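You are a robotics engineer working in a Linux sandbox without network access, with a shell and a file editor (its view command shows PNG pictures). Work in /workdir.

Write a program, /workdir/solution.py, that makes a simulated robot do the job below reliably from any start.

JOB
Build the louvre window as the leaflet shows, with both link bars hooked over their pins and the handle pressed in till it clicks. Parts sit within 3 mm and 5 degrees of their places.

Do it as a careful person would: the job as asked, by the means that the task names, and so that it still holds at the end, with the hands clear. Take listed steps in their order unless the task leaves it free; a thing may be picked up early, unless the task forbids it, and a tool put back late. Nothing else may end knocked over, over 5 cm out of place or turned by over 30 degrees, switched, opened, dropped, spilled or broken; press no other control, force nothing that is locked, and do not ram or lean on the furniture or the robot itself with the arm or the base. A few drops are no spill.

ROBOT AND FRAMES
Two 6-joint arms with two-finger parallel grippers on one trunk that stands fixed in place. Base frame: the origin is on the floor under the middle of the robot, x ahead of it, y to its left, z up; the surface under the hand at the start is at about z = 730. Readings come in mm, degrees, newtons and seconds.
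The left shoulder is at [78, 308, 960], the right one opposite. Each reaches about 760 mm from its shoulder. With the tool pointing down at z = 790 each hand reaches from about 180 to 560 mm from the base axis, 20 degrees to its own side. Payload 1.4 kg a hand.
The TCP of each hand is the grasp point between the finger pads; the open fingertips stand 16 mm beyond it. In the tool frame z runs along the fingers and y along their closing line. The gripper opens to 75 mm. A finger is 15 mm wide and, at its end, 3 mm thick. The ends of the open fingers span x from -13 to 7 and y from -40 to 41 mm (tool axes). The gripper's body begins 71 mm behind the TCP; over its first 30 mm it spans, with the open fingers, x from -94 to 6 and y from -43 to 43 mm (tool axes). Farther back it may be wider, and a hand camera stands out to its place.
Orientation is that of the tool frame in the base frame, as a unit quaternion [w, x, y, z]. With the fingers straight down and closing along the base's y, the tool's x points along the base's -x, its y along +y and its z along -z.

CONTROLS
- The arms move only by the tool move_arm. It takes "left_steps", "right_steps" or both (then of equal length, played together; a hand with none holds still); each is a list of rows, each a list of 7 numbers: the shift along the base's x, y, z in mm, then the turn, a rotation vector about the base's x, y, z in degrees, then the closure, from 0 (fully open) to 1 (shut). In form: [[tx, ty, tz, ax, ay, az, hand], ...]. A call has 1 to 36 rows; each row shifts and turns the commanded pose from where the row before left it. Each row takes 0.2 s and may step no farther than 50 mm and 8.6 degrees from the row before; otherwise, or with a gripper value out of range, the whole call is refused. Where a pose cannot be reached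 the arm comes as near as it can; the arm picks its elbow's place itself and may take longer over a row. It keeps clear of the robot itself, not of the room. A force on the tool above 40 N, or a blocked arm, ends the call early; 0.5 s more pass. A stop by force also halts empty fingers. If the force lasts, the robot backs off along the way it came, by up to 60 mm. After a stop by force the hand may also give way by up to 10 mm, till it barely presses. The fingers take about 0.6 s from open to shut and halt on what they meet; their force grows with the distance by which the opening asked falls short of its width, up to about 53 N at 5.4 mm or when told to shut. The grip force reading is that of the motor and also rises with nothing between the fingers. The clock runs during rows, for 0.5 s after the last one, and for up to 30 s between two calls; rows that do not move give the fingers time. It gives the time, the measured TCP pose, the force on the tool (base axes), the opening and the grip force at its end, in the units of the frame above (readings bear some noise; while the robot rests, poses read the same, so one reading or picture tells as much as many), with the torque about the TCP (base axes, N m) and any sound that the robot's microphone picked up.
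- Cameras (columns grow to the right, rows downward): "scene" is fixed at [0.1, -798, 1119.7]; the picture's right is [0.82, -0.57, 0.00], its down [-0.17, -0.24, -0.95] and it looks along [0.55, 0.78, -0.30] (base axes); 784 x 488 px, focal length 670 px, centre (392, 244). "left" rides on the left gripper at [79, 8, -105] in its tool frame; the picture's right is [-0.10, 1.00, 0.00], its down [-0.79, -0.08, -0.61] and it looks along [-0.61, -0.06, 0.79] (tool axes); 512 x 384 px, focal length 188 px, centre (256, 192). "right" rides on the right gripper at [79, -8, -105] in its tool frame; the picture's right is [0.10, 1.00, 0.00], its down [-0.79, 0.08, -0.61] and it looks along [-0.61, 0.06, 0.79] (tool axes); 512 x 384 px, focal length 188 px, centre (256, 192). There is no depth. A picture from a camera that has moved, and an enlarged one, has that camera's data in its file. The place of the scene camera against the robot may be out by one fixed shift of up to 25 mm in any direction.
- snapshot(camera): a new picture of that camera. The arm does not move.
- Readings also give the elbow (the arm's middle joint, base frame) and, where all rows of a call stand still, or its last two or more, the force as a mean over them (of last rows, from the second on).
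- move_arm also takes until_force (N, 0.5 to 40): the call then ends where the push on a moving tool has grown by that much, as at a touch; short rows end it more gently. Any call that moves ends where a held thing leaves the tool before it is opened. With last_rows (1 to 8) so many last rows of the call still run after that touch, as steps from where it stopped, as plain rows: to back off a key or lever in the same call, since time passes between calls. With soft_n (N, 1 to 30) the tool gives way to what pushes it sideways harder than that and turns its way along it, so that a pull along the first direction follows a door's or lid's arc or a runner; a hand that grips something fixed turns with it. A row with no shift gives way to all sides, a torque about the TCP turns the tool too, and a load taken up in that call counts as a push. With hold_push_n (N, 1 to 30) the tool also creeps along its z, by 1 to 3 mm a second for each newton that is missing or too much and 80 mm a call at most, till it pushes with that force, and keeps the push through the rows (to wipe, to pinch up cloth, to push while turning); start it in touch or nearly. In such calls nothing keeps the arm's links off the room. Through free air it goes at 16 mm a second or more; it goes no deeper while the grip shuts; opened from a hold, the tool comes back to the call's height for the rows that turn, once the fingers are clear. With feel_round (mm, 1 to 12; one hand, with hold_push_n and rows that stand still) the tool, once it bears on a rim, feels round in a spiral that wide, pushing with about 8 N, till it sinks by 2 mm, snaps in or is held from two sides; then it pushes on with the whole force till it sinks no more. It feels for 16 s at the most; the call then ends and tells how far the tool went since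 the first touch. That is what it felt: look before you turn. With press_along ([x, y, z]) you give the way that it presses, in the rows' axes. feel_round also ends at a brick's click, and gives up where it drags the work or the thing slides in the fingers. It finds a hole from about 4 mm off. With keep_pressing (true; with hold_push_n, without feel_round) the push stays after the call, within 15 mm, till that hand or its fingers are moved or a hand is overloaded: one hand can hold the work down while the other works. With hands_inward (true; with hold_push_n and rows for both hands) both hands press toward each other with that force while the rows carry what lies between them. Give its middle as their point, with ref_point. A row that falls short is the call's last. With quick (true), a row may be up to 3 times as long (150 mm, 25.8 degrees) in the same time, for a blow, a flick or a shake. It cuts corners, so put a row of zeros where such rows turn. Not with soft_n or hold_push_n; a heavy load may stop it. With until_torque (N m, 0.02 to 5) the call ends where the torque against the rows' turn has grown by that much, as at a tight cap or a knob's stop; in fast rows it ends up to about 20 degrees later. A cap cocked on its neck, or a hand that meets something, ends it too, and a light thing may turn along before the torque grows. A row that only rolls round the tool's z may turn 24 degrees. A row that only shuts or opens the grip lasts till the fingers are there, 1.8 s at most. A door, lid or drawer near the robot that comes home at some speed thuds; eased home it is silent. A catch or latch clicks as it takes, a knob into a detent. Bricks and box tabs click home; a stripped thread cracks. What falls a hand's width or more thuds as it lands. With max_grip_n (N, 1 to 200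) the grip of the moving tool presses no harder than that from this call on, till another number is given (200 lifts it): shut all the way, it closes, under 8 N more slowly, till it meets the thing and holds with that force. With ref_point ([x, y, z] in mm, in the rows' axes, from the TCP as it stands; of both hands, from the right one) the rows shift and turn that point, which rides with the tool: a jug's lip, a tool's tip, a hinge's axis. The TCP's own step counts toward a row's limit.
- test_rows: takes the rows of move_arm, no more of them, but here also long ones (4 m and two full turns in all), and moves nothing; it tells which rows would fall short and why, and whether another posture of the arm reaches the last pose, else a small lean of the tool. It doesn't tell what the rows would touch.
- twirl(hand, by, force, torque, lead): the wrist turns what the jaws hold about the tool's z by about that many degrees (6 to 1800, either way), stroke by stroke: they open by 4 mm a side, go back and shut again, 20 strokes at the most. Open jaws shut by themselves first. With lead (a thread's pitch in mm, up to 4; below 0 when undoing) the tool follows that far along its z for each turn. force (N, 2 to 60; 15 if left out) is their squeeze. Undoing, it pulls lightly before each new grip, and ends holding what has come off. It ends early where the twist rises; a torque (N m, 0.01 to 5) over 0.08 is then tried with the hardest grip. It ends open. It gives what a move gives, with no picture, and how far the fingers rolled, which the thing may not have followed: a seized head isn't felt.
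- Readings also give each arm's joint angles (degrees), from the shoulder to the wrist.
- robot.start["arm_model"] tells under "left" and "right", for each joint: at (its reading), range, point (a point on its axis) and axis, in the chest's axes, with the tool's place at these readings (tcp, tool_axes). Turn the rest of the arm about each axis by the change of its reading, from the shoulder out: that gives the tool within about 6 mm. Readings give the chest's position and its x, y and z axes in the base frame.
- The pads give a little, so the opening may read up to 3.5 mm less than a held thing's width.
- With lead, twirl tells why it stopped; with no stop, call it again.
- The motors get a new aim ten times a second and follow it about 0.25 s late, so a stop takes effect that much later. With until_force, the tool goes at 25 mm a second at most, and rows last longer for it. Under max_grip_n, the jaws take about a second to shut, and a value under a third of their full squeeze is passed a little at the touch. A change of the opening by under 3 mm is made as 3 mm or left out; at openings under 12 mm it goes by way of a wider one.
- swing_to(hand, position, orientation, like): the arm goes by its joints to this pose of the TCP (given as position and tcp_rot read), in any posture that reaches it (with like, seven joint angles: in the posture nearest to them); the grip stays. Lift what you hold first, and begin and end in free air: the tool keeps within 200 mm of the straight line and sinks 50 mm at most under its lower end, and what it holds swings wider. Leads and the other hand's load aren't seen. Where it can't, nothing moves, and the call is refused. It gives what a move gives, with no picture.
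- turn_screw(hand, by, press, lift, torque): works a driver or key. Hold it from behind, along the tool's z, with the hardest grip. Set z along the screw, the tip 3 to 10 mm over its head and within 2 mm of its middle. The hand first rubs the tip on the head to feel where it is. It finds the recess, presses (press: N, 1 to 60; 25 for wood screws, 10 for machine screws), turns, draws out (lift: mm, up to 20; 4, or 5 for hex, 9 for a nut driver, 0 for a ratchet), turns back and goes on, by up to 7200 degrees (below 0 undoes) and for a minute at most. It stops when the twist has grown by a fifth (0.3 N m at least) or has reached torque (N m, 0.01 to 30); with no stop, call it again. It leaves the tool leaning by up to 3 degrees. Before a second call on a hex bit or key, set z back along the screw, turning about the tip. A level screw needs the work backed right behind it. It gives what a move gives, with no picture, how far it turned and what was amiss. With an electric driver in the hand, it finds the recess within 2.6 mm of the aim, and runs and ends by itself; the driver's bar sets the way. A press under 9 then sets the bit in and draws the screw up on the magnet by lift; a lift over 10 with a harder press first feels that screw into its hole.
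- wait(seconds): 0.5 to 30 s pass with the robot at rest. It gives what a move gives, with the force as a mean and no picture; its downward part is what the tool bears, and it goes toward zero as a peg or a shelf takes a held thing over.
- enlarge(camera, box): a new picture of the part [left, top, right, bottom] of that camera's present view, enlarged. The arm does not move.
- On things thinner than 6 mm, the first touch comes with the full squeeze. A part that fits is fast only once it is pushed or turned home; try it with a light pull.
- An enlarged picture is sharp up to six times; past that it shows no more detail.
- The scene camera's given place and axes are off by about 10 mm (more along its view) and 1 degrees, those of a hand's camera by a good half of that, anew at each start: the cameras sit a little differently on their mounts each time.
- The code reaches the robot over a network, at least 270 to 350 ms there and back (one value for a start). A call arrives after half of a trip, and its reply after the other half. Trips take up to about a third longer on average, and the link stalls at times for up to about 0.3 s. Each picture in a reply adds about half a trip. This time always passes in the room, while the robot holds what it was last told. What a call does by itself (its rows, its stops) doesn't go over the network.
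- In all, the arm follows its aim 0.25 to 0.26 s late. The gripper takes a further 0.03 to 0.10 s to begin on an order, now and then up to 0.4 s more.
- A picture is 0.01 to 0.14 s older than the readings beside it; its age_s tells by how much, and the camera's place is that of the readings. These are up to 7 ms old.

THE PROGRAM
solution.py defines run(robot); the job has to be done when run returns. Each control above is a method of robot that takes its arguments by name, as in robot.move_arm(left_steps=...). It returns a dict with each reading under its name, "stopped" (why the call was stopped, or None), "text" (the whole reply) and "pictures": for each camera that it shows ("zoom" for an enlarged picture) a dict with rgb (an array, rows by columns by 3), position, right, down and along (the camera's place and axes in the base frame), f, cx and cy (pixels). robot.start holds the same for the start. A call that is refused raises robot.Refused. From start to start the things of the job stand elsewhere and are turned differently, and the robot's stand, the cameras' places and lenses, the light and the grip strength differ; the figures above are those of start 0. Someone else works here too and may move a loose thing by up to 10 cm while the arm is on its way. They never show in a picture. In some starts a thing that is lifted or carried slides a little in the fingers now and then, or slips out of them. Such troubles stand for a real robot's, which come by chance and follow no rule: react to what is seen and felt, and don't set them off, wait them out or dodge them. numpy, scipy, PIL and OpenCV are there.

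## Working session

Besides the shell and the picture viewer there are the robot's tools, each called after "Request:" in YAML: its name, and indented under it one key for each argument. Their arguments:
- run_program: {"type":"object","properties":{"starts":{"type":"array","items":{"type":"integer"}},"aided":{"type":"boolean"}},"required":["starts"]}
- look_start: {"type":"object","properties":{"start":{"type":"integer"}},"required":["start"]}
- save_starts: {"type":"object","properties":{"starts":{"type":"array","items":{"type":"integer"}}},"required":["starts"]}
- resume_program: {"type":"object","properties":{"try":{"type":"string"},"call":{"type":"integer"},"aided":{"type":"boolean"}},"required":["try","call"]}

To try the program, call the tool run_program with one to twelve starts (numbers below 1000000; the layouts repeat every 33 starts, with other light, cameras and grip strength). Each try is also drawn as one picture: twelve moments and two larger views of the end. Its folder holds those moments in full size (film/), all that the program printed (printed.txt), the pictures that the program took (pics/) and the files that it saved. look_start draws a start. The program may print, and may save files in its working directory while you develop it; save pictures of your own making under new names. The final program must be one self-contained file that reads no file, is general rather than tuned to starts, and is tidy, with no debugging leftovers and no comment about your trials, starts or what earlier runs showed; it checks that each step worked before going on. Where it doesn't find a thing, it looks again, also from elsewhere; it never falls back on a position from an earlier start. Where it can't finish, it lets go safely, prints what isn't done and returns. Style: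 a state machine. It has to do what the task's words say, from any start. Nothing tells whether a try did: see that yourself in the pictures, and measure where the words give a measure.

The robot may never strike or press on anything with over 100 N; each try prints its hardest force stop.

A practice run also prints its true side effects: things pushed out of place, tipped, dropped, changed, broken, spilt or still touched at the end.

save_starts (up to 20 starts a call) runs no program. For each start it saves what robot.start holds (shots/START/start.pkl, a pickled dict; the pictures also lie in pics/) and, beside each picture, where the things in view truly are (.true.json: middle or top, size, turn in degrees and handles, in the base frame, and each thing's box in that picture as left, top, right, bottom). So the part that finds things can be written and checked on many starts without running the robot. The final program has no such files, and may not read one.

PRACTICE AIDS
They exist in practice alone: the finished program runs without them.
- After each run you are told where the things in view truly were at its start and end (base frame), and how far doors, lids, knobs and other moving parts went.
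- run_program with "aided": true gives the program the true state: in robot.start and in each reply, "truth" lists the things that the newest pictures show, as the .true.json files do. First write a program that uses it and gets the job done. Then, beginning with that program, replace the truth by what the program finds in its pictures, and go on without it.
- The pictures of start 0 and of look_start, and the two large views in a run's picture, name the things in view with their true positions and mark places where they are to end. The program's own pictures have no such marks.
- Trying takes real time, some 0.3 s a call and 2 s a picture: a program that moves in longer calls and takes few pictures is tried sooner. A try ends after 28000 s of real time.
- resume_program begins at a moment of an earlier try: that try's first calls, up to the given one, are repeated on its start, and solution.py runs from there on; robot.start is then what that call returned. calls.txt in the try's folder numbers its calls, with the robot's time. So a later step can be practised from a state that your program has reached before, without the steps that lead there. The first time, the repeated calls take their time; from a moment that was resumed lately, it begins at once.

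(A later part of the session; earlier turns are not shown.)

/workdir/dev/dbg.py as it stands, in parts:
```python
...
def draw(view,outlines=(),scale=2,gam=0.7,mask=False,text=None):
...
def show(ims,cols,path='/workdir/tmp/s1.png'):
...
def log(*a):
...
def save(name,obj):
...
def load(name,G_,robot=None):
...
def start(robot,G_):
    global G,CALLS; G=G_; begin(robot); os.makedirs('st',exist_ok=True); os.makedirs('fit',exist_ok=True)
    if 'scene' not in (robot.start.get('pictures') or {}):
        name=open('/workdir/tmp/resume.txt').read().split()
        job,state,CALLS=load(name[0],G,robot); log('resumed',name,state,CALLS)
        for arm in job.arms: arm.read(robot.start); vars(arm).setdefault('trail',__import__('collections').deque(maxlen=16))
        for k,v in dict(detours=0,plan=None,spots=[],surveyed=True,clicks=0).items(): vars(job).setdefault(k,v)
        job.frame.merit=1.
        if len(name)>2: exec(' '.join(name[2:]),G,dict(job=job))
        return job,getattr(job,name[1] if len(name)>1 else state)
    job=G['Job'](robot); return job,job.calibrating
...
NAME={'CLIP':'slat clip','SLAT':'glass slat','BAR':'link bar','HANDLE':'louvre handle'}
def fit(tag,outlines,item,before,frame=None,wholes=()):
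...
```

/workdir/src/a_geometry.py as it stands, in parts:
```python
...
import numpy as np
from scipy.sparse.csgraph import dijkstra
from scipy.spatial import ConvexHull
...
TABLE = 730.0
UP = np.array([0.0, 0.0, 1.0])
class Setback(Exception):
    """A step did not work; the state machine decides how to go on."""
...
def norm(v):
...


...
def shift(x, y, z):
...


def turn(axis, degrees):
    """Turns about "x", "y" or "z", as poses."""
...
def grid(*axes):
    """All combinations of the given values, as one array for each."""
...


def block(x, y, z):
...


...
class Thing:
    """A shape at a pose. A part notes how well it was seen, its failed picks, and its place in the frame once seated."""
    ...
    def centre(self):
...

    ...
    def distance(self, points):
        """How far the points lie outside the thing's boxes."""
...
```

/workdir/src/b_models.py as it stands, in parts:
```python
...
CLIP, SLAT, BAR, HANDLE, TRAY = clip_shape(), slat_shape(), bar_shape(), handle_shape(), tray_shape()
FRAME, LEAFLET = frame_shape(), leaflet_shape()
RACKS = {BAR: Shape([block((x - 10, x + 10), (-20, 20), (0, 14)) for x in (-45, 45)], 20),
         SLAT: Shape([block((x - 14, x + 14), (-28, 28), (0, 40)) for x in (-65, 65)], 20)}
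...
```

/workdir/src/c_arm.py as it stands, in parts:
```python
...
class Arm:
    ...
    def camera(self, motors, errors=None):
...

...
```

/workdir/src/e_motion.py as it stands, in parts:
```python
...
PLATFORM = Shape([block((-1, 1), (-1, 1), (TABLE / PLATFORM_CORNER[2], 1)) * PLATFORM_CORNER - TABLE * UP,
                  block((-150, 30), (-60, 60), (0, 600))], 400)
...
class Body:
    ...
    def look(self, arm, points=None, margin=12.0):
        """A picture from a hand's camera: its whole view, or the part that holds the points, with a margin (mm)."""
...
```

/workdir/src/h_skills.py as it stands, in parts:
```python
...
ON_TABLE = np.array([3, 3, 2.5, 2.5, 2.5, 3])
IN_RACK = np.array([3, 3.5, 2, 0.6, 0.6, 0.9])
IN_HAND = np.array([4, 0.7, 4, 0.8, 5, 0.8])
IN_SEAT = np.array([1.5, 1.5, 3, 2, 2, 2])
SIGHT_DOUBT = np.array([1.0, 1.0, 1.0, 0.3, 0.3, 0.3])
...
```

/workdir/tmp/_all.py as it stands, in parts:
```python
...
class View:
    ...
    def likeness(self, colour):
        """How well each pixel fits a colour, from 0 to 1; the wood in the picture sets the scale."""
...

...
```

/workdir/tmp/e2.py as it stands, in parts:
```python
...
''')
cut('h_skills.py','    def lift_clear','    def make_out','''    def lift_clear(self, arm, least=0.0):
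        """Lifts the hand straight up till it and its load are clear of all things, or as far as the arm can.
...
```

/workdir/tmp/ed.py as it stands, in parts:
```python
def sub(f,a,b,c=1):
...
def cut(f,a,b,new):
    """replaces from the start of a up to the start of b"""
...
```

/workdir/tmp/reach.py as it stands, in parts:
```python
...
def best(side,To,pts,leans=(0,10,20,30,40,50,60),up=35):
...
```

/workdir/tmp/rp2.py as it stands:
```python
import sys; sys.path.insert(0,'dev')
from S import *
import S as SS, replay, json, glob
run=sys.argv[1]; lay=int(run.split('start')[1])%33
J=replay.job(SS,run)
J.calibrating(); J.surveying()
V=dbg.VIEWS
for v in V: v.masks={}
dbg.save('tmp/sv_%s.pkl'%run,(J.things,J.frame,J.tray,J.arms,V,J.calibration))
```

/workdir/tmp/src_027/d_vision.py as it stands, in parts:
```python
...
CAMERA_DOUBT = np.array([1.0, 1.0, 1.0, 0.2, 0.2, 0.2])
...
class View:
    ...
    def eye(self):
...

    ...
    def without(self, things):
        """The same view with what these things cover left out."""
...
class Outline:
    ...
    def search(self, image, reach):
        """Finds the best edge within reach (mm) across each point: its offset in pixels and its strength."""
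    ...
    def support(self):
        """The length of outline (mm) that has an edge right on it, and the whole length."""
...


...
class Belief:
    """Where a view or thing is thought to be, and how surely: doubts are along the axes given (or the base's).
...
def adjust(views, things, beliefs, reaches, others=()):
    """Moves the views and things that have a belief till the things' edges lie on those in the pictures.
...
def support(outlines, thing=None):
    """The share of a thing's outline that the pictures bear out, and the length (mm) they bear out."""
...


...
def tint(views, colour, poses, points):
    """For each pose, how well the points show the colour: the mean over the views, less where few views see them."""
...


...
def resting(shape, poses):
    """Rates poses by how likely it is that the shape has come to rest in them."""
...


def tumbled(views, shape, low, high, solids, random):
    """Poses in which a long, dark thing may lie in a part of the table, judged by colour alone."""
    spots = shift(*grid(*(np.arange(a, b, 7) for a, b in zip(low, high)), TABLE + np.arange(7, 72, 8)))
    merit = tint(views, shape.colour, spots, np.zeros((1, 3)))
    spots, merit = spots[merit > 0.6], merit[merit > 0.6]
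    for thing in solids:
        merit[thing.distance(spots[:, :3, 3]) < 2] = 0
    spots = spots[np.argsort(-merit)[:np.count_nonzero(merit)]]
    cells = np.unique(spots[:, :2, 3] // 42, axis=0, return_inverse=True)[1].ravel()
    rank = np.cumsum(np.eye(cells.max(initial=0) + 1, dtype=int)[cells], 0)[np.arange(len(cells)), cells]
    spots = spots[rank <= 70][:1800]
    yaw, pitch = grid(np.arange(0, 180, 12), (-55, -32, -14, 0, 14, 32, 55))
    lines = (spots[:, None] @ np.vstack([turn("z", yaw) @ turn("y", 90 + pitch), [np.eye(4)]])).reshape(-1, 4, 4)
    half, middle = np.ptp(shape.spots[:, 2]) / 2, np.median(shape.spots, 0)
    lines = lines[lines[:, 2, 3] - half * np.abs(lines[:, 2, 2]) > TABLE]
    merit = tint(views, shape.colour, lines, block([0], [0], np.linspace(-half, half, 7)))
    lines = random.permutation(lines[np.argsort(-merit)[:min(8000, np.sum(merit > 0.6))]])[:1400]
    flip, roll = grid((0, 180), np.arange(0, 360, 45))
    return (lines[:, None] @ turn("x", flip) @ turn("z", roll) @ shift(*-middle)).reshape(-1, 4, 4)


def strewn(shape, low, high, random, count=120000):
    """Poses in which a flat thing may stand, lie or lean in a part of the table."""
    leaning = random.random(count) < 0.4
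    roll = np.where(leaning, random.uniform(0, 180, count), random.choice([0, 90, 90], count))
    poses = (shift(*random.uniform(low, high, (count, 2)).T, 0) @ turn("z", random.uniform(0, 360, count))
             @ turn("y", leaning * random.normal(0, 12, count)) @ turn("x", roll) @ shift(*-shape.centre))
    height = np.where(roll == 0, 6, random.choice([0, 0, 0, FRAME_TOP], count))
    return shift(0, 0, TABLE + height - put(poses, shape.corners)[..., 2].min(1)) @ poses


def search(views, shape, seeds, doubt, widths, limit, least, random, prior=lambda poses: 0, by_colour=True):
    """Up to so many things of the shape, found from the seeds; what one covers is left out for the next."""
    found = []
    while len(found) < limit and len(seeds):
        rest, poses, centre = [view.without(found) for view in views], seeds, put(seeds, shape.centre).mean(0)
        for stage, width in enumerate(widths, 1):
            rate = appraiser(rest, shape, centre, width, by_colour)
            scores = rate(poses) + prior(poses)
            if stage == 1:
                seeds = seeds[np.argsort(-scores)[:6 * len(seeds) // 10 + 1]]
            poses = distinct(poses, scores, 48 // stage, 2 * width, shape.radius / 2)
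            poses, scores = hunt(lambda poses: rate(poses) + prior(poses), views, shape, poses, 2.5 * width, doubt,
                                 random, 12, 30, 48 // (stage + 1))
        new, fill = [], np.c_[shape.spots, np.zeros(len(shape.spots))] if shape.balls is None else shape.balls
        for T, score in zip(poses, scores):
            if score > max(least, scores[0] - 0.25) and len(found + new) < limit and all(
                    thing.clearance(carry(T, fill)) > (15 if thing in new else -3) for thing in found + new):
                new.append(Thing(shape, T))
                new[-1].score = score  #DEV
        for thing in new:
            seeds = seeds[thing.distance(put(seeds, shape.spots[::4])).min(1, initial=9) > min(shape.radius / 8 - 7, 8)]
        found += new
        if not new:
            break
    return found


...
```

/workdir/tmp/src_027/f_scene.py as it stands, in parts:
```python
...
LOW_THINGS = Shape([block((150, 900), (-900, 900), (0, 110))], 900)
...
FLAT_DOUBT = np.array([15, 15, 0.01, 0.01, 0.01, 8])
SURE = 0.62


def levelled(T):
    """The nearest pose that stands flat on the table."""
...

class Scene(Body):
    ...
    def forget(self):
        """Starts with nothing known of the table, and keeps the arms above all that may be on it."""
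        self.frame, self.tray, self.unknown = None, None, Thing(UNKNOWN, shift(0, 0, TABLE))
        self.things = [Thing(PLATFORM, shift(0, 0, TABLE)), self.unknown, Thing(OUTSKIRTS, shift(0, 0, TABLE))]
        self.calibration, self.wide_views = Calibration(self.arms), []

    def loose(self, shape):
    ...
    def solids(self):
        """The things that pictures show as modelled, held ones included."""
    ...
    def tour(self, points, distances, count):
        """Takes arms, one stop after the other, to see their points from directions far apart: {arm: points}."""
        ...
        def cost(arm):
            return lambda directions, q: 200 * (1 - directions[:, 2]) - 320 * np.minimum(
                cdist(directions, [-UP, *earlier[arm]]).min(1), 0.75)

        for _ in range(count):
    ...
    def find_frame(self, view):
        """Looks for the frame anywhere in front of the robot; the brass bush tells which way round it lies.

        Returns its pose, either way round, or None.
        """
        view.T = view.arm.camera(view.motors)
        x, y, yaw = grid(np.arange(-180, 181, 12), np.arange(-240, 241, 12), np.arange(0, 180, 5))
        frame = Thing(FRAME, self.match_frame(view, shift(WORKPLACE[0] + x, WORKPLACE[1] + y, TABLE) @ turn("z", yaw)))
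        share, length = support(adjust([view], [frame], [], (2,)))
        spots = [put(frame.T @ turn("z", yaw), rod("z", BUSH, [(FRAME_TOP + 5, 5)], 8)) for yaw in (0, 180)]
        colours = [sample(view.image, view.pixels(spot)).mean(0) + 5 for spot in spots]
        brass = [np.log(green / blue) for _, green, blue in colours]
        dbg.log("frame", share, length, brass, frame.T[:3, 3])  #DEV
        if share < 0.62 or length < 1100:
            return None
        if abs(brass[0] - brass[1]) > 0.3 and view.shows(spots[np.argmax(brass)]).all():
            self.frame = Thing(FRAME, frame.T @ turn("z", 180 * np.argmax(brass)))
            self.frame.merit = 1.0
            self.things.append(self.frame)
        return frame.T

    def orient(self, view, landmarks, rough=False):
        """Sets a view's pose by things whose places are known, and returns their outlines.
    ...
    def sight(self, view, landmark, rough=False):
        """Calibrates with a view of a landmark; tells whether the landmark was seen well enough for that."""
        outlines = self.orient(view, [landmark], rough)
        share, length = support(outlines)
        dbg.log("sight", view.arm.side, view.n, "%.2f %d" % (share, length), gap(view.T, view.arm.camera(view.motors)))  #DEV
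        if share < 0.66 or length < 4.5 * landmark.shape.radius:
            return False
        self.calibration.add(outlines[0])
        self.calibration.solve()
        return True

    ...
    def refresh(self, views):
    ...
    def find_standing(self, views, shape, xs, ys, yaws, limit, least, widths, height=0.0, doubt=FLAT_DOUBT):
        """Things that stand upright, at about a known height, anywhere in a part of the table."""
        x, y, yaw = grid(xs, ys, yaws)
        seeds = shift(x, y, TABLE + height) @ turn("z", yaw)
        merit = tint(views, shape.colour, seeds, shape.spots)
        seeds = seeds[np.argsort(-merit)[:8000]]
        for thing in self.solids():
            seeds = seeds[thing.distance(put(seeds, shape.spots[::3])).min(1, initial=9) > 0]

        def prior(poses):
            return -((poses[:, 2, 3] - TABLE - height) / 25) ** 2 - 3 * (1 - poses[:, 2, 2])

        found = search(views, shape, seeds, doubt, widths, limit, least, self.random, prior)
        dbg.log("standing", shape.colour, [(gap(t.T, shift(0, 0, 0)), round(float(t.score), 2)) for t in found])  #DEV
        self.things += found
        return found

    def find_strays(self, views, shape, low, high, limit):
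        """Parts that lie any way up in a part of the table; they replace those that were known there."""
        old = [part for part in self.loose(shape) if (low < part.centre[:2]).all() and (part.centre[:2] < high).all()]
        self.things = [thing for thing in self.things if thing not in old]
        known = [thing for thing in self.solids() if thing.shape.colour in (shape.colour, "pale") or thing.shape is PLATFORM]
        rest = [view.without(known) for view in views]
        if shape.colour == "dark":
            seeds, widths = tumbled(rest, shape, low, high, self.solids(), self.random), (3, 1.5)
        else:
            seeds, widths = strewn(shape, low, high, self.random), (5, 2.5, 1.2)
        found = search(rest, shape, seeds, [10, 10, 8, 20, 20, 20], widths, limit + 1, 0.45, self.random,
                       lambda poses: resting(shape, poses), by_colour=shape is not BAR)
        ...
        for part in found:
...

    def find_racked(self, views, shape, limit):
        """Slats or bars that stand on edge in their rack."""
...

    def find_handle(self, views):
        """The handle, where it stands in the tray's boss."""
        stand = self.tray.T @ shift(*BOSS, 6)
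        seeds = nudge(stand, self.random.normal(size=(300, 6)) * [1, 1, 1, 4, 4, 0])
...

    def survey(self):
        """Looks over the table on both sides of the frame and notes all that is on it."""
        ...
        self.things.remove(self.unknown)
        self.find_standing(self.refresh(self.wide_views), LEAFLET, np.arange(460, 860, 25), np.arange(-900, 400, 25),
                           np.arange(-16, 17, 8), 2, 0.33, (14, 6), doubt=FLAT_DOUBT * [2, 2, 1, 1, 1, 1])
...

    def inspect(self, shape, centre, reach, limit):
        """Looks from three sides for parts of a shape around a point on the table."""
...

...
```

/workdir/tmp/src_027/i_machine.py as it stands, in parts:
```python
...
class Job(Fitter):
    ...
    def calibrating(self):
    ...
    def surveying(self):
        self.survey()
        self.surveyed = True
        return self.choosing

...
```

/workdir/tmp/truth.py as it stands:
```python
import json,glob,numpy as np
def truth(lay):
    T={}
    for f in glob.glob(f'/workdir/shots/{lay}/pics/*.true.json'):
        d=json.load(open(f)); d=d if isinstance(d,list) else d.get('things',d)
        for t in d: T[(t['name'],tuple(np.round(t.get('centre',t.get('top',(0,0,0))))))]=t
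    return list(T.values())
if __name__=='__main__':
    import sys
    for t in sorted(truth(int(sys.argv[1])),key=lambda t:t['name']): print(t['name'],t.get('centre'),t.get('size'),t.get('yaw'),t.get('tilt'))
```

```bash
cd /workdir; cat tmp/ed.py; cat > tmp/e1.py <<'E'
import sys; sys.path.insert(0,'tmp')
from ed import *
D='src/d_vision.py'; F='src/f_scene.py'; I='src/i_machine.py'
sub('src/a_geometry.py','from scipy.sparse.csgraph','from scipy.ndimage import grey_opening\nfrom scipy.sparse.csgraph')
cut(D,'def tumbled(','def strewn(','''def spread_out(poses, merit, count):
    """So many of the poses with a merit above zero: the best of each square of the table first, then the second best."""
    order = np.argsort(-merit)[:np.sum(merit > 0)]
    cells = poses[order, :2, 3] // 42 @ [1000, 1]
    by_cell = np.argsort(cells, kind="stable")
    rank = np.arange(len(order)) - np.searchsorted(cells[by_cell], cells[by_cell])
    return poses[order[by_cell[np.argsort(rank, kind="stable")[:count]]]]


def tumbled(views, shape, low, high, solids, random):
    """Poses in which a long, dark thing may lie in a part of the table, judged by colour alone.

    Wide dark areas, such as the floor beyond the table's edge, are left out.
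    """
    axes = [*(np.arange(a, b, 7) for a, b in zip(low, high)), TABLE + np.arange(7, 72, 8)]
    spots = shift(*grid(*axes))
    merit = tint(views, shape.colour, spots, np.zeros((1, 3)))
    backdrop = grey_opening(merit.reshape([len(axis) for axis in axes]), (9, 9, 1), mode="nearest").ravel()
    merit -= np.maximum(backdrop + 0.2, 0.6)
    spots, merit = spots[merit > 0], merit[merit > 0]
    for thing in solids:
        merit[thing.distance(spots[:, :3, 3]) < 2] = 0
    yaw, pitch = grid(np.arange(0, 180, 12), (-55, -32, -14, 0, 14, 32, 55))
    slants = np.vstack([turn("z", yaw) @ turn("y", 90 + pitch), [np.eye(4)]])
    lines = (spread_out(spots, merit, 1800)[:, None] @ slants).reshape(-1, 4, 4)
    half, middle = np.ptp(shape.spots[:, 2]) / 2, np.median(shape.spots, 0)
    lines = lines[lines[:, 2, 3] - half * np.abs(lines[:, 2, 2]) > TABLE]
    merit = tint(views, shape.colour, lines, block([0], [0], np.linspace(-half, half, 7)))
    lines = random.permutation(spread_out(lines, merit - 0.6, 6000))[:1400]
    flip, roll = grid((0, 180), np.arange(0, 360, 45))
    return (lines[:, None] @ turn("x", flip) @ turn("z", roll) @ shift(*-middle)).reshape(-1, 4, 4)


''')
sub(F,'length < 1100','length < 950')
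sub(F,'if share < 0.66 or length','if share < 0.6 or length')
sub(F,'''        self.things += found
        return found
''','''        return found
''')
cut(F,'    def find_racked(','    def find_handle(','''    def find_racked(self, views, shape, low, high, limit):
        """Slats or bars that stand on edge in their rack, in a part of the table."""
        found = self.find_standing(views, shape, np.arange(low[0], high[0], 12), np.arange(low[1], high[1], 4),
                                   np.arange(-21, 22, 3), limit, 0.3, (4, 3, 1.5), 6.0, [15, 15, 2, 0.01, 0.01, 5])
        for part in found:
            part.merit = 1.0
        self.things += found
        return found

    def find_tray(self, views):
        """The tray, that way round which the pictures bear out best; the sights of it calibrate the arm."""
        trials = []
        for yaws in (np.arange(-90, 90, 10), np.arange(90, 270, 10)):
            for tray in self.find_standing(self.refresh(views), TRAY, np.arange(260, 640, 14), np.arange(-450, 0, 14),
                                           yaws, 1, 0.15, (5, 2)):
                trials.append((support([outline for view in views for outline in self.orient(view, [tray])])[0], tray))
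        dbg.log("tray", [round(float(t[0]), 2) for t in trials])  #DEV
        share, self.tray = max(trials, key=lambda trial: trial[0], default=(0, None))
        if share < 0.5:
            raise Setback("the tray can't be made out")
        self.things.append(self.tray)
        for view in views:
            self.sight(view, self.tray)

''')
cut(F,'        self.find_standing(self.refresh(self.wide_views), LEAFLET','    def inspect(','''        self.things += self.find_standing(self.refresh(self.wide_views), LEAFLET, np.arange(460, 860, 25),
                                          np.arange(-900, 400, 25), np.arange(-16, 17, 8), 2, 0.33, (14, 6),
                                          doubt=FLAT_DOUBT * [2, 2, 1, 1, 1, 1])
        self.things.append(self.unknown)
        self.unknown.shape = LOW_THINGS
        for _ in self.tour({self.right: far}, (290, 380), 2):
            views[self.right].append(self.look(self.right, far))
        self.find_tray(views[self.right])
        self.find_handle(self.refresh(views[self.right]))
        racked = self.find_racked(self.refresh(views[self.left]), SLAT, (260, 0), (640, 580), 3)
        racked += self.find_racked(views[self.right], BAR, (260, -580), (640, 0), 2)
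        self.things += [Thing(RACKS[part.shape], levelled(part.T)) for part in racked]
        self.things.remove(self.unknown)
        self.find_strays(views[self.right], CLIP, np.array([180, -580]), np.array([800, 20]), 6)

''')
E
python tmp/e1.py; sed -n '/def survey/,/def relocate_frame/p' src/f_scene.py; cat dev/S.py; cat build.py
```

```text
def sub(f,a,b,c=1):
    f='/workdir/src/'+f if not f.startswith('/') else f
    s=open(f).read(); assert a in s,(f,a); open(f,'w').write(s.replace(a,b) if c==0 else s.replace(a,b,c))
def cut(f,a,b,new):
    """replaces from the start of a up to the start of b"""
    f='/workdir/src/'+f; s=open(f).read(); i=s.index(a); j=s.index(b,i+1) if b else len(s); open(f,'w').write(s[:i]+new+s[j:])
    def survey(self):
        """Looks over the table on both sides of the frame and notes all that is on it."""
        near, far = block((170, 480), (-540, -40), [TABLE + 15]), block((440, 780), (-520, -60), [TABLE + 15])
        rack = block((260, 620), (110, 470), [TABLE + 70])
        views = {arm: [] for arm in self.arms}
        for _ in self.tour({self.right: near, self.left: rack}, (340, 420), 3):
            for arm, points in ((self.right, near), (self.left, rack)):
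                self.wide_views.append(self.look(arm))
                self.sight(self.wide_views[-1], self.frame)
                views[arm].append(self.look(arm, points))
            views[self.right].append(self.look(self.right, far))
        self.things.remove(self.unknown)
        self.find_standing(self.refresh(self.wide_views), LEAFLET, np.arange(460, 860, 25), np.arange(-900, 400, 25),
                           np.arange(-16, 17, 8), 2, 0.33, (14, 6), doubt=FLAT_DOUBT * [2, 2, 1, 1, 1, 1])
        self.things.append(self.unknown)
        self.unknown.shape = LOW_THINGS
        for _ in self.tour({self.right: far}, (290, 380), 2):
            views[self.right].append(self.look(self.right, far))
        self.things.remove(self.unknown)
        self.find_racked(self.refresh(views[self.left]), SLAT, 3)
        views = self.refresh(views[self.right])
        for self.tray in self.find_standing(views, TRAY, np.arange(260, 640, 14), np.arange(-450, 0, 14),
                                            np.arange(0, 360, 10), 1, 0.3, (5, 2)):
            for view in views:
                self.sight(view, self.tray)
            self.find_handle(self.refresh(views))
        self.find_racked(views, BAR, 2)
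        self.find_strays(views, CLIP, np.array([180, -580]), np.array([800, 20]), 6)

    def inspect(self, shape, centre, reach, limit):
        """Looks from three sides for parts of a shape around a point on the table."""
        arm = self.left if centre[1] > 60 else self.right
        points = block((-reach, reach), (-reach, reach), [0]) + [*centre[:2], TABLE + 15]
        views = [self.look(arm, points) for _ in self.tour({arm: points}, (130 + reach, 210 + reach), 3)]
        self.find_strays(views, shape, centre[:2] - reach, centre[:2] + reach, limit)

    def relocate_frame(self):
import sys; sys.path.insert(0,'/workdir')
import build as _b
exec(compile(_b.text(),'/workdir/tmp/_all.py','exec'),globals()); open('/workdir/tmp/_all.py','w').write(_b.text())
np.set_printoptions(suppress=True,linewidth=200,precision=2)
"""python build.py [final] [extra.py]: concatenates src/*.py into solution.py (dev lines end with #DEV)."""
import sys,glob
def text(final=False,extra=()):
    s=''.join(open(f).read() for f in sorted(glob.glob('/workdir/src/[a-z]_*.py')))
    if final: s=''.join(l for l in s.splitlines(True) if not l.rstrip().endswith('#DEV'))
    else: s='import sys; sys.path.insert(0,"/workdir/dev"); import dbg\n'+s.replace("    job = Job(robot)\n    state = job.calibrating\n","")
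    return s.rstrip()+'\n'+''.join('\n\n'+open(f).read() for f in extra)
if __name__=='__main__':
    open('/workdir/solution.py','w').write(text('final' in sys.argv,[a for a in sys.argv[1:] if a.endswith('.py')]))Traceback (most recent call last):
  File "/workdir/tmp/e1.py", line 4, in <module>
    sub('src/a_geometry.py','from scipy.sparse.csgraph','from scipy.ndimage import grey_opening\nfrom scipy.sparse.csgraph')
    ~~~^^^^^^^^^^^^^^^^^^^^^^^^^^^^^^^^^^^^^^^^^^^^^^^^^^^^^^^^^^^^^^^^^^^^^^^^^^^^^^^^^^^^^^^^^^^^^^^^^^^^^^^^^^^^^^^^^^^^^
  File "/workdir/tmp/ed.py", line 3, in sub
    s=open(f).read(); assert a in s,(f,a); open(f,'w').write(s.replace(a,b) if c==0 else s.replace(a,b,c))
      ~~~~^^^
FileNotFoundError: [Errno 2] No such file or directory: '/workdir/src/src/a_geometry.py'
```

```bash
cd /workdir; cat > tmp/e1.py <<'E'
import sys; sys.path.insert(0,'tmp')
from ed import *
D='d_vision.py'; F='f_scene.py'; I='i_machine.py'
sub('a_geometry.py','from scipy.sparse.csgraph','from scipy.ndimage import grey_opening\nfrom scipy.sparse.csgraph')
cut(D,'def tumbled(','def strewn(','''def spread_out(poses, merit, count):
    """So many of the poses with a merit above zero: the best of each square of the table first, then the next best."""
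    order = np.argsort(-merit)[:np.sum(merit > 0)]
    cells = poses[order, :2, 3] // 42 @ [1000, 1]
    by_cell = np.argsort(cells, kind="stable")
    rank = np.arange(len(order)) - np.searchsorted(cells[by_cell], cells[by_cell])
    return poses[order[by_cell[np.argsort(rank, kind="stable")[:count]]]]


def tumbled(views, shape, low, high, solids, random):
    """Poses in which a long, dark thing may lie in a part of the table, judged by colour alone.

    Wide dark areas, such as the floor beyond the table's edge, are left out.
    """
    axes = [*(np.arange(a, b, 7) for a, b in zip(low, high)), TABLE + np.arange(7, 72, 8)]
    spots = shift(*grid(*axes))
    merit = tint(views, shape.colour, spots, np.zeros((1, 3)))
    backdrop = grey_opening(merit.reshape([len(axis) for axis in axes]), (9, 9, 1), mode="nearest").ravel()
    merit -= np.maximum(backdrop + 0.2, 0.6)
    spots, merit = spots[merit > 0], merit[merit > 0]
    for thing in solids:
        merit[thing.distance(spots[:, :3, 3]) < 2] = 0
    yaw, pitch = grid(np.arange(0, 180, 12), (-55, -32, -14, 0, 14, 32, 55))
    slants = np.vstack([turn("z", yaw) @ turn("y", 90 + pitch), [np.eye(4)]])
    lines = (spread_out(spots, merit, 1800)[:, None] @ slants).reshape(-1, 4, 4)
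    half, middle = np.ptp(shape.spots[:, 2]) / 2, np.median(shape.spots, 0)
    lines = lines[lines[:, 2, 3] - half * np.abs(lines[:, 2, 2]) > TABLE]
    merit = tint(views, shape.colour, lines, block([0], [0], np.linspace(-half, half, 7)))
    lines = random.permutation(spread_out(lines, merit - 0.6, 6000))[:1400]
    flip, roll = grid((0, 180), np.arange(0, 360, 45))
    return (lines[:, None] @ turn("x", flip) @ turn("z", roll) @ shift(*-middle)).reshape(-1, 4, 4)


''')
sub(F,'length < 1100','length < 950')
sub(F,'if share < 0.66 or length','if share < 0.6 or length')
sub(F,'''        self.things += found
        return found
''','''        return found
''')
sub('h_skills.py','IN_RACK = np.array([3, 3.5, 2, 0.6, 0.6, 0.9])\n','')
sub(F,'SURE = 0.62\n','IN_RACK = np.array([3, 3.5, 2, 0.6, 0.6, 0.9])\nSURE = 0.62\n')
cut(F,'    def find_strays(','    def find_handle(','''    def find_racked(self, views, shape, low, high, limit):
        """Slats or bars that stand on edge in their rack, in a part of the table."""
        return self.find_standing(views, shape, np.arange(low[0], high[0], 12), np.arange(low[1], high[1], 4),
                                  np.arange(-21, 22, 3), limit, 0.3, (4, 3, 1.5), 6.0, [15, 15, 2, 0.01, 0.01, 5])

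    def confirm(self, views, parts, doubt):
        """Fits the parts' edges to the views; returns those that the views bear out, each with its merit."""
        beliefs = [Belief(view, CAMERA_DOUBT) for view in views] + [Belief(part, doubt) for part in parts]
        outlines = adjust(views, parts, beliefs, (2, 2, 1.5, 1.5), self.solids())
        for part in parts:
            share, length = support(outlines, part)
            part.merit = share * min(1, length / (6 * part.shape.radius))
            dbg.log("stray", part.centre, "%.2f %.2f %d" % (part.score, share, length), part.T[2, :3])  #DEV
        dbg.fit("strays", outlines, None, None)  #DEV
        return [part for part in parts if part.merit > 0.4]

    def find_strays(self, views, shape, low, high, limit):
        """Parts that lie any way up in a part of the table; they replace those that were known there."""
        old = [part for part in self.loose(shape) if (low < part.centre[:2]).all() and (part.centre[:2] < high).all()]
        self.things = [thing for thing in self.things if thing not in old]
        found = self.confirm(views, self.find_racked(views, shape, low, high, limit), IN_RACK) if shape in RACKS else []
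        if len(found) < max(len(old), 1):
            known = [thing for thing in self.solids() if thing.shape.colour in (shape.colour, "pale") or thing.shape is PLATFORM]
            rest = [view.without(known + found) for view in views]
            if shape.colour == "dark":
                seeds, widths = tumbled(rest, shape, low, high, self.solids(), self.random), (3, 1.5)
            else:
                seeds, widths = strewn(shape, low, high, self.random), (5, 2.5, 1.2)
            strays = search(rest, shape, seeds, [10, 10, 8, 20, 20, 20], widths, limit + 1 - len(found), 0.45, self.random,
                            lambda poses: resting(shape, poses), by_colour=shape is not BAR)
            found += self.confirm(views, strays, [3, 3, 3, 8, 8, 8])
        for part, earlier in itertools.product(found, old):
            if norm(earlier.centre - part.centre) < 25:
                part.merit, part.failures = max(part.merit, min(earlier.merit + 0.12, SURE)), earlier.failures
        self.things += sorted(found, key=lambda part: -part.merit)[:limit]

    def find_tray(self, views):
        """The tray, that way round which the pictures bear out best; the sights of it calibrate the arm."""
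        trials = []
        for yaws in (np.arange(-90, 90, 10), np.arange(90, 270, 10)):
            for tray in self.find_standing(self.refresh(views), TRAY, np.arange(260, 640, 14), np.arange(-450, 0, 14),
                                           yaws, 1, 0.15, (5, 2)):
                trials.append((support([outline for view in views for outline in self.orient(view, [tray])])[0], tray))
        dbg.log("tray", [round(float(t[0]), 2) for t in trials])  #DEV
        share, tray = max(trials, key=lambda trial: trial[0], default=(0, None))
        if share > 0.5:
            self.things.append(tray)
            for view in views:
                self.sight(view, tray)
            self.find_handle(self.refresh(views), tray)

''')
sub(F,'def find_handle(self, views):','def find_handle(self, views, tray):')
sub(F,'stand = self.tray.T @','stand = tray.T @')
sub(F,'self.frame, self.tray, self.unknown = None, None, Thing','self.frame, self.unknown = None, Thing')
cut(F,'        self.find_standing(self.refresh(self.wide_views), LEAFLET','    def inspect(','''        self.things += self.find_standing(self.refresh(self.wide_views), LEAFLET, np.arange(460, 860, 25),
                                          np.arange(-900, 400, 25), np.arange(-16, 17, 8), 2, 0.33, (14, 6),
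                                          doubt=FLAT_DOUBT * [2, 2, 1, 1, 1, 1])
        self.things.append(self.unknown)
        self.unknown.shape = LOW_THINGS
        for _ in self.tour({self.right: far}, (290, 380), 2):
            views[self.right].append(self.look(self.right, far))
        self.things.remove(self.unknown)
        self.find_tray(views[self.right])
        for arm, shape, y, count in ((self.left, SLAT, 0, 3), (self.right, BAR, -580, 2)):
            for part in self.find_racked(self.refresh(views[arm]), shape, (260, y), (640, y + 580), count):
                part.merit = 1.0
                self.things += [part, Thing(RACKS[shape], levelled(part.T))]
        self.find_strays(views[self.right], CLIP, np.array([180, -580]), np.array([800, 20]), 6)

''')
sub(F,'''        self.things.remove(self.unknown)
        self.things += self.find_standing(self.refresh(self.wide_views), LEAFLET''','''        self.things += self.find_standing(self.refresh(self.wide_views), LEAFLET''')
sub(F,'''        self.things.append(self.unknown)
        self.unknown.shape''','''        self.unknown.shape''')
sub(F,'''            return lambda directions, q: 200 * (1 - directions[:, 2]) - 320 * np.minimum(
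                cdist(directions, [-UP, *earlier[arm]]).min(1), 0.75)
''','''            whim = self.random.normal(0, 40, 3)
            return lambda directions, q: 200 * (1 - directions[:, 2]) + directions @ whim - 320 * np.minimum(
                cdist(directions, [-UP, *earlier[arm]]).min(1), 0.75)
''')
sub(I,'''        self.survey()
        self.surveyed = True
''','''        """Looks over the table; where slats, bars or the handle are missing, it begins anew, twice at the most."""
        self.survey()
        if self.detours < 2 and sum(len(self.loose(shape)) for shape in (SLAT, BAR, HANDLE)) < 6:
            raise Setback("not all parts were found")
        self.surveyed = True
''')
E
python tmp/e1.py; grep -n "tray" src/[e-i]*.py | grep -v f_scene; sed -i 's/J.frame,J.tray,J.arms/J.frame,None,J.arms/' tmp/rp2.py
sed -i "s/for arm in job.arms: arm.read(robot.start);/for arm in job.arms: arm.read(robot.start); vars(arm).setdefault('lead',np.zeros(6));/" dev/dbg.py
cat > tmp/rp3.py <<'E'
import sys,time; sys.path.insert(0,'dev'); sys.path.insert(0,'tmp')
from S import *
import S as SS, replay, json, glob
from truth import truth
for run in sys.argv[1:]:
    lay=int(run.split('start')[1])%33
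    J=replay.job(SS,run); t=time.time(); log=dbg.log
    dbg.log=lambda *a: log(*a) if a[0] in('tray','standing','handle') else None
    J.calibrating(); J.survey(); dbg.log=log
    T=truth(lay); F=[x for x in T if x['name']=='louvre frame'][0]
    print('==',run,'%.0fs'%(time.time()-t),'frame err',J.frame.T[:2,3]-F['centre'][:2])
    for k,n in dbg.NAME.items():
        tt=[x for x in T if x['name']==n]
        for p in J.loose(vars(SS)[k]):
            x=min(tt,key=lambda x:norm(p.centre-x['centre'])); print('  ',k,p.centre.round(),'err',(p.centre-x['centre']).round(),'%.2f'%p.merit)
    V=dbg.VIEWS
    for v in V: v.masks={}
    dbg.save('tmp/sv_%s.pkl'%run,(J.things,J.frame,None,J.arms,V,J.calibration))
E
(OMP_NUM_THREADS=1 python tmp/rp3.py 027_start82 027_start59 026_start48 > tmp/o1.txt 2>&1 &  OMP_NUM_THREADS=1 python tmp/rp3.py 027_start86 026_start49 026_start53 026_start56 > tmp/o2.txt 2>&1; wait); cat tmp/o1.txt tmp/o2.txt | cut -c1-230
```

```text
[  20] standing pale [(array([ 652.16, -627.5 ,  730.  ,   -0.  ,    0.  ,   -0.27]), 0.84), (array([634.27, 115.86, 729.99,  -0.01,  -0.  ,  -0.26]), 0.63)]
[  23] standing orange [(array([ 458.17, -163.56,  729.98,    0.03,   -0.02,    4.45]), 0.29)]
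[  28] standing orange [(array([ 461.55, -161.93,  729.99,    0.03,   -0.01, -176.02]), 0.31)]
[  32] tray [0.49, 0.47]
[  34] standing green [(array([461.14, 347.37, 734.35,   0.01,  -0.  ,   0.13]), 0.74), (array([460.49, 292.01, 734.91,  -0.01,  -0.  ,   0.29]), 0.53), (array([460.44, 402.64, 735.05,   0.  ,   0.  ,   0.2 ]), 0.52)]
[  39] standing gleaming []
== 027_start82 48s frame err [-0.39  1.45]
   CLIP [ 326. -225.  736.] err [-5. -6. -4.] 0.59
   CLIP [ 539. -363.  734.] err [-5. -5. -4.] 0.57
   CLIP [557. -87. 735.] err [ 6.  3. -5.] 0.48
   SLAT [461. 347. 784.] err [-1.  2. -2.] 1.00
   SLAT [460. 292. 785.] err [-2.  2. -1.] 1.00
   SLAT [460. 403. 785.] err [-2.  3. -1.] 1.00
[  73] standing pale [(array([679.45,  22.89, 729.94,  -0.01,  -0.04,  -0.49]), 1.06), (array([ 699.59, -681.54,  730.05,   -0.01,    0.02,    0.33]), 0.92)]
[  76] standing orange [(array([ 510.88, -209.27,  729.97,    0.01,   -0.02,   -0.26]), 0.71)]
[  82] standing orange [(array([ 514.79, -209.55,  729.98,   -0.01,    0.01,  179.69]), 0.57)]
[  86] tray [0.7, 0.55]
[  91] handle [0.86 0.44 0.11 0.22 1.56 0.19] 0.7999874122325078
[  93] standing green [(array([511.83, 239.34, 735.93,   0.01,   0.01,   0.14]), 0.67), (array([511.92, 349.11, 736.64,  -0.  ,   0.  ,  -0.1 ]), 0.47)]
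[  98] standing gleaming [(array([ 514.03, -298.81,  734.65,   -0.01,    0.  ,   -0.06]), 0.6), (array([ 513.27, -338.95,  735.3 ,    0.01,    0.01,   -0.09]), 0.51)]
== 027_start59 61s frame err [-0.23 -0.64]
   CLIP [ 344. -268.  737.] err [ 0. -1. -1.] 0.84
   CLIP [ 372. -182.  737.] err [ 1. -1. -1.] 0.82
   CLIP [ 607. -242.  752.] err [ 1. -1. -0.] 0.79
   CLIP [ 525. -422.  737.] err [ 1. -1. -1.] 0.76
   CLIP [ 736. -224.  737.] err [ 2. -1. -1.] 0.75
   CLIP [ 485. -170.  784.] err [ 3. -2.  3.] 0.53
   SLAT [512. 239. 786.] err [-0. -1. -0.] 1.00
   SLAT [512. 349. 787.] err [-0. -1.  1.] 1.00
   BAR [ 514. -299.  747.] err [ 2. -2. -1.] 1.00
   BAR [ 513. -339.  747.] err [ 1. -2. -1.] 1.00
   HANDLE [ 605. -208.  776.] err [ 1. -1. -0.] 1.00
[ 127] standing pale [(array([584.08, 143.85, 730.  ,   0.01,  -0.  ,  -0.1 ]), 0.89), (array([ 595.57, -627.05,  730.  ,   -0.  ,    0.  ,    0.84]), 0.83)]
[ 130] standing orange [(array([ 411.88, -158.6 ,  730.01,    0.01,    0.  ,   -0.58]), 0.66)]
[ 134] standing orange [(array([ 415.37, -159.4 ,  729.98,    0.04,    0.01,  178.49]), 0.63)]
[ 137] tray [0.65, 0.51]
[ 140] handle [ 0.07  0.08  0.22 -0.83  0.41 -0.09] 0.7668264919883869
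[ 141] standing green [(array([411.67, 345.93, 736.68,  -0.02,  -0.01,   0.24]), 0.85), (array([411.26, 290.82, 737.52,   0.  ,  -0.  ,  -0.  ]), 0.72), (array([411.33, 401.33, 735.71,  -0.01,   0.  ,   0.06]), 0.62)]
[ 144] standing gleaming [(array([ 411.28, -247.42,  736.84,   -0.  ,    0.01,    0.  ]), 0.57), (array([ 411.29, -287.75,  736.15,   -0.  ,   -0.  ,    0.18]), 0.53)]
== 026_start48 45s frame err [-0.26 -0.08]
   CLIP [ 457. -375.  737.] err [ 2. -0. -1.] 0.73
   CLIP [ 462. -122.  779.] err [ 1.  1. -2.] 0.66
   CLIP [ 401. -150.  780.] err [ 1.  1. -1.] 0.66
   CLIP [ 224. -131.  737.] err [ 0. -2. -1.] 0.62
   CLIP [ 509. -195.  741.] err [ 3.  2. -3.] 0.59
   CLIP [ 548. -123.  738.] err [ 3.  0. -0.] 0.50
   SLAT [412. 346. 787.] err [-0.  1.  1.] 1.00
   SLAT [411. 291. 788.] err [-1.  1.  2.] 1.00
   SLAT [411. 401. 786.] err [-1.  1. -0.] 1.00
   BAR [ 411. -247.  749.] err [-1. -0.  1.] 1.00
   BAR [ 411. -288.  748.] err [-1. -1.  0.] 1.00
   HANDLE [ 503. -159.  776.] err [-1. -2. -0.] 1.00
[  22] standing pale [(array([ 649.34, -578.9 ,  730.03,    0.02,    0.02,   -0.03]), 0.93), (array([614.14, 138.52, 730.01,   0.01,  -0.01,   1.2 ]), 0.67)]
[  25] standing orange [(array([ 457.43, -110.7 ,  730.01,    0.01,   -0.  ,   -0.11]), 0.69)]
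[  30] standing orange [(array([ 461.24, -110.43,  730.  ,   -0.03,   -0.01, -179.89]), 0.55)]
[  32] tray [0.78, 0.61]
[  36] handle [-0.43  0.04  0.61 -0.44  0.8  -0.18] 0.7800348172634622
[  39] standing green [(array([458.7 , 450.87, 738.39,   0.02,   0.  ,  -0.01]), 0.84), (array([458.79, 395.7 , 737.11,   0.01,  -0.  ,   0.06]), 0.47), (array([459.37, 341.06, 736.95,  -0.01,   0.01,  -0.02]), 0.46)]
[  43] standing gleaming [(array([ 459.22, -199.31,  736.72,   -0.01,    0.  ,    0.22]), 0.46), (array([ 458.09, -239.27,  736.25,    0.01,    0.01,    0.01]), 0.34)]
== 027_start86 57s frame err [-1.84 -0.56]
   CLIP [ 304. -210.  738.] err [-3. -2. -0.] 0.77
   CLIP [ 373. -299.  738.] err [-2. -1.  0.] 0.76
   CLIP [ 680. -140.  738.] err [-1. -2. -0.] 0.73
   CLIP [ 291. -102.  737.] err [-1. -0. -1.] 0.71
   CLIP [ 255. -131.  737.] err [-3. -1. -1.] 0.60
   CLIP [ 396. -109.  742.] err [-1. -0. -2.] 0.56
   SLAT [459. 451. 788.] err [-3.  1.  2.] 1.00
   SLAT [459. 396. 787.] err [-3.  1.  1.] 1.00
   SLAT [459. 341. 787.] err [-3.  1.  1.] 1.00
   BAR [ 459. -199.  749.] err [-3. -2.  1.] 1.00
   BAR [ 458. -239.  748.] err [-4. -2.  0.] 1.00
   HANDLE [ 551. -110.  776.] err [-3. -3.  0.] 1.00
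[  79] standing pale [(array([633.08, 114.19, 730.05,   0.01,   0.02,  -0.22]), 0.96), (array([ 645.58, -624.13,  730.  ,   -0.01,    0.01,    0.07]), 0.92)]
[  82] standing orange [(array([ 461.95, -157.91,  730.01,    0.02,    0.  ,    0.36]), 0.7)]
[  89] standing orange [(array([ 467.92, -157.86,  730.01,    0.02,    0.  ,  179.85]), 0.52)]
[  93] tray [0.73, 0.59]
[  97] handle [-0.25  1.03  0.8   1.09  0.04  0.18] 0.8356941199298245
[  99] standing green [(array([459.19, 346.13, 735.81,  -0.01,  -0.01,   0.48]), 0.81), (array([459.97, 401.53, 735.52,  -0.  ,   0.01,   0.31]), 0.73), (array([459.42, 291.17, 735.63,  -0.  ,   0.01,   0.25]), 0.57)]
[ 102] standing gleaming [(array([ 461.04, -247.56,  736.96,    0.  ,   -0.01,   -0.19]), 0.47), (array([ 460.97, -287.18,  736.23,    0.01,    0.01,   -0.14]), 0.4)]
== 026_start49 58s frame err [-0.61  0.7 ]
   CLIP [ 298. -133.  737.] err [ 1. -0. -1.] 0.77
   CLIP [ 545. -358.  738.] err [ 1.  0. -0.] 0.73
   CLIP [ 332. -219.  738.] err [ 1. -0. -2.] 0.73
   CLIP [304. -87. 737.] err [ 0. -1. -1.] 0.70
   CLIP [552. -90. 739.] err [ 1. -0. -1.] 0.68
   CLIP [ 446. -401.  738.] err [ 1. -0. -0.] 0.67
   SLAT [459. 346. 786.] err [-3.  1. -0.] 1.00
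   SLAT [460. 402. 786.] err [-2.  2. -0.] 1.00
   SLAT [459. 291. 786.] err [-3.  1. -0.] 1.00
   BAR [ 461. -248.  749.] err [-1. -1.  1.] 1.00
   BAR [ 461. -287.  748.] err [-1. -0.  0.] 1.00
   HANDLE [ 553. -158.  776.] err [-1. -1.  0.] 1.00
[ 133] standing pale [(array([ 653.25, -582.73,  730.02,    0.  ,    0.02,   -1.02]), 0.69), (array([618.56, 137.45, 730.02,   0.02,   0.02,   2.81]), 0.68)]
[ 136] standing orange [(array([ 459.99, -108.23,  729.99,    0.  ,   -0.02,   -0.2 ]), 0.45)]
[ 140] standing orange [(array([ 466.03, -107.44,  730.  ,    0.01,   -0.04, -179.68]), 0.32)]
[ 142] tray [0.74, 0.61]
[ 145] handle [ 0.72 -0.17 -0.4  -1.62  0.24  0.03] 0.5935588934103533
[ 146] standing green [(array([460.06, 339.83, 735.81,  -0.01,  -0.02,   0.37]), 0.69), (array([460.41, 395.51, 734.96,  -0.01,  -0.  ,  -0.14]), 0.56), (array([464.07, 451.4 , 734.42,  -0.01,  -0.  ,   0.08]), 0.45)]
[ 150] standing gleaming [(array([ 460.59, -237.86,  736.57,   -0.01,   -0.01,    0.02]), 0.54), (array([ 459.97, -198.14,  736.53,   -0.02,    0.01,    0.04]), 0.46)]
== 026_start53 44s frame err [-1.37 -0.76]
   CLIP [ 305. -209.  738.] err [-2. -1.  0.] 0.80
   CLIP [ 374. -298.  738.] err [-1. -0.  0.] 0.76
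   CLIP [ 682. -139.  738.] err [ 1. -1. -0.] 0.70
   CLIP [ 257. -131.  738.] err [-1. -1.  0.] 0.69
   CLIP [185. -85. 731.] err [-73.  45.  -7.] 0.50
   SLAT [460. 340. 786.] err [-2. -0. -0.] 1.00
   SLAT [460. 396. 785.] err [-2.  1. -1.] 1.00
   SLAT [464. 451. 784.] err [ 2.  1. -2.] 1.00
   BAR [ 461. -238.  749.] err [-1. -1.  1.] 1.00
   BAR [ 460. -198.  749.] err [-2. -1.  1.] 1.00
   HANDLE [ 553. -108.  775.] err [-1. -1. -1.] 1.00
[ 177] standing pale [(array([640.75,  28.28, 730.01,  -0.01,   0.  ,   0.99]), 1.03), (array([ 646.3 , -677.15,  730.01,   -0.01,    0.01,   -0.52]), 0.79)]
[ 179] standing orange [(array([ 459.  , -206.85,  730.02,   -0.01,    0.  ,    0.28]), 0.61)]
[ 183] standing orange [(array([ 459.94, -206.64,  730.01,   -0.02,    0.05,  179.85]), 0.49)]
[ 186] tray [0.76, 0.59]
[ 189] handle [ 0.01  0.19  0.56 -0.85  0.13 -0.09] 0.7179245001010089
[ 191] standing green [(array([458.09, 354.3 , 738.33,  -0.  ,   0.01,   0.01]), 0.72), (array([462.  , 298.57, 736.41,   0.01,  -0.02,   0.19]), 0.64), (array([459.54, 244.45, 737.12,  -0.02,   0.01,   0.12]), 0.62)]
[ 195] standing gleaming [(array([ 459.06, -295.95,  737.65,    0.01,   -0.01,   -0.17]), 0.49), (array([ 458.13, -336.16,  737.9 ,   -0.02,    0.02,   -0.09]), 0.46)]
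== 026_start56 47s frame err [-1.22  2.25]
   CLIP [ 292. -378.  738.] err [-2.  2. -0.] 0.79
   CLIP [ 288. -246.  738.] err [-2.  2. -0.] 0.79
   CLIP [ 585. -395.  738.] err [-2.  1. -0.] 0.75
   CLIP [ 286. -169.  737.] err [-1.  2. -1.] 0.75
   CLIP [ 460. -196.  744.] err [-2.  2.  0.] 0.71
   CLIP [ 578. -166.  743.] err [-1.  2.  0.] 0.64
   SLAT [458. 354. 788.] err [-4.  4.  2.] 1.00
   SLAT [462. 299. 786.] err [-0.  4.  0.] 1.00
   SLAT [460. 244. 787.] err [-2.  4.  1.] 1.00
   BAR [ 459. -296.  750.] err [-3.  1.  2.] 1.00
   BAR [ 458. -336.  750.] err [-4.  1.  2.] 1.00
   HANDLE [ 551. -206.  776.] err [-3.  1.  0.] 1.00
```

```bash
cd /workdir; cat > tmp/t1.py <<'E'
import sys; sys.path.insert(0,'dev')
from S import *
import S as SS
dbg.G=vars(SS)
things,frame,tray,arms,V,cal=dbg.load('tmp/sv_027_start59.pkl',vars(SS))
print([(k,v.arm.side,int(v.f)) for k,v in enumerate(V)])
L=[v for v in V if v.arm.side=='left' and v.f>200][-3:]
ims=[]
for v in L:
    v.T=v.arm.camera(v.motors)
    ims.append(dbg.draw(v,adjust([v],[t for t in things if t.shape is SLAT],[],(2,)),1))
for v in L: ims.append(np.dstack([(v.likeness('green')*255).astype('uint8')]*3))
dbg.show(ims,3)
E
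python tmp/t1.py
```

```text
[(0, 'right', 188), (1, 'left', 188), (2, 'right', 188), (3, 'left', 188), (4, 'right', 188), (5, 'left', 188), (6, 'right', 188), (7, 'left', 188), (8, 'left', 611), (9, 'right', 633), (10, 'right', 188), (11, 'right', 272), (12, 'left', 188), (13, 'left', 277), (14, 'right', 474), (15, 'right', 188), (16, 'right', 260), (17, 'left', 188), (18, 'left', 320), (19, 'right', 501), (20, 'right', 188), (21, 'right', 217), (22, 'left', 188), (23, 'left', 302), (24, 'right', 494), (25, 'right', 217), (26, 'right', 226)]
```

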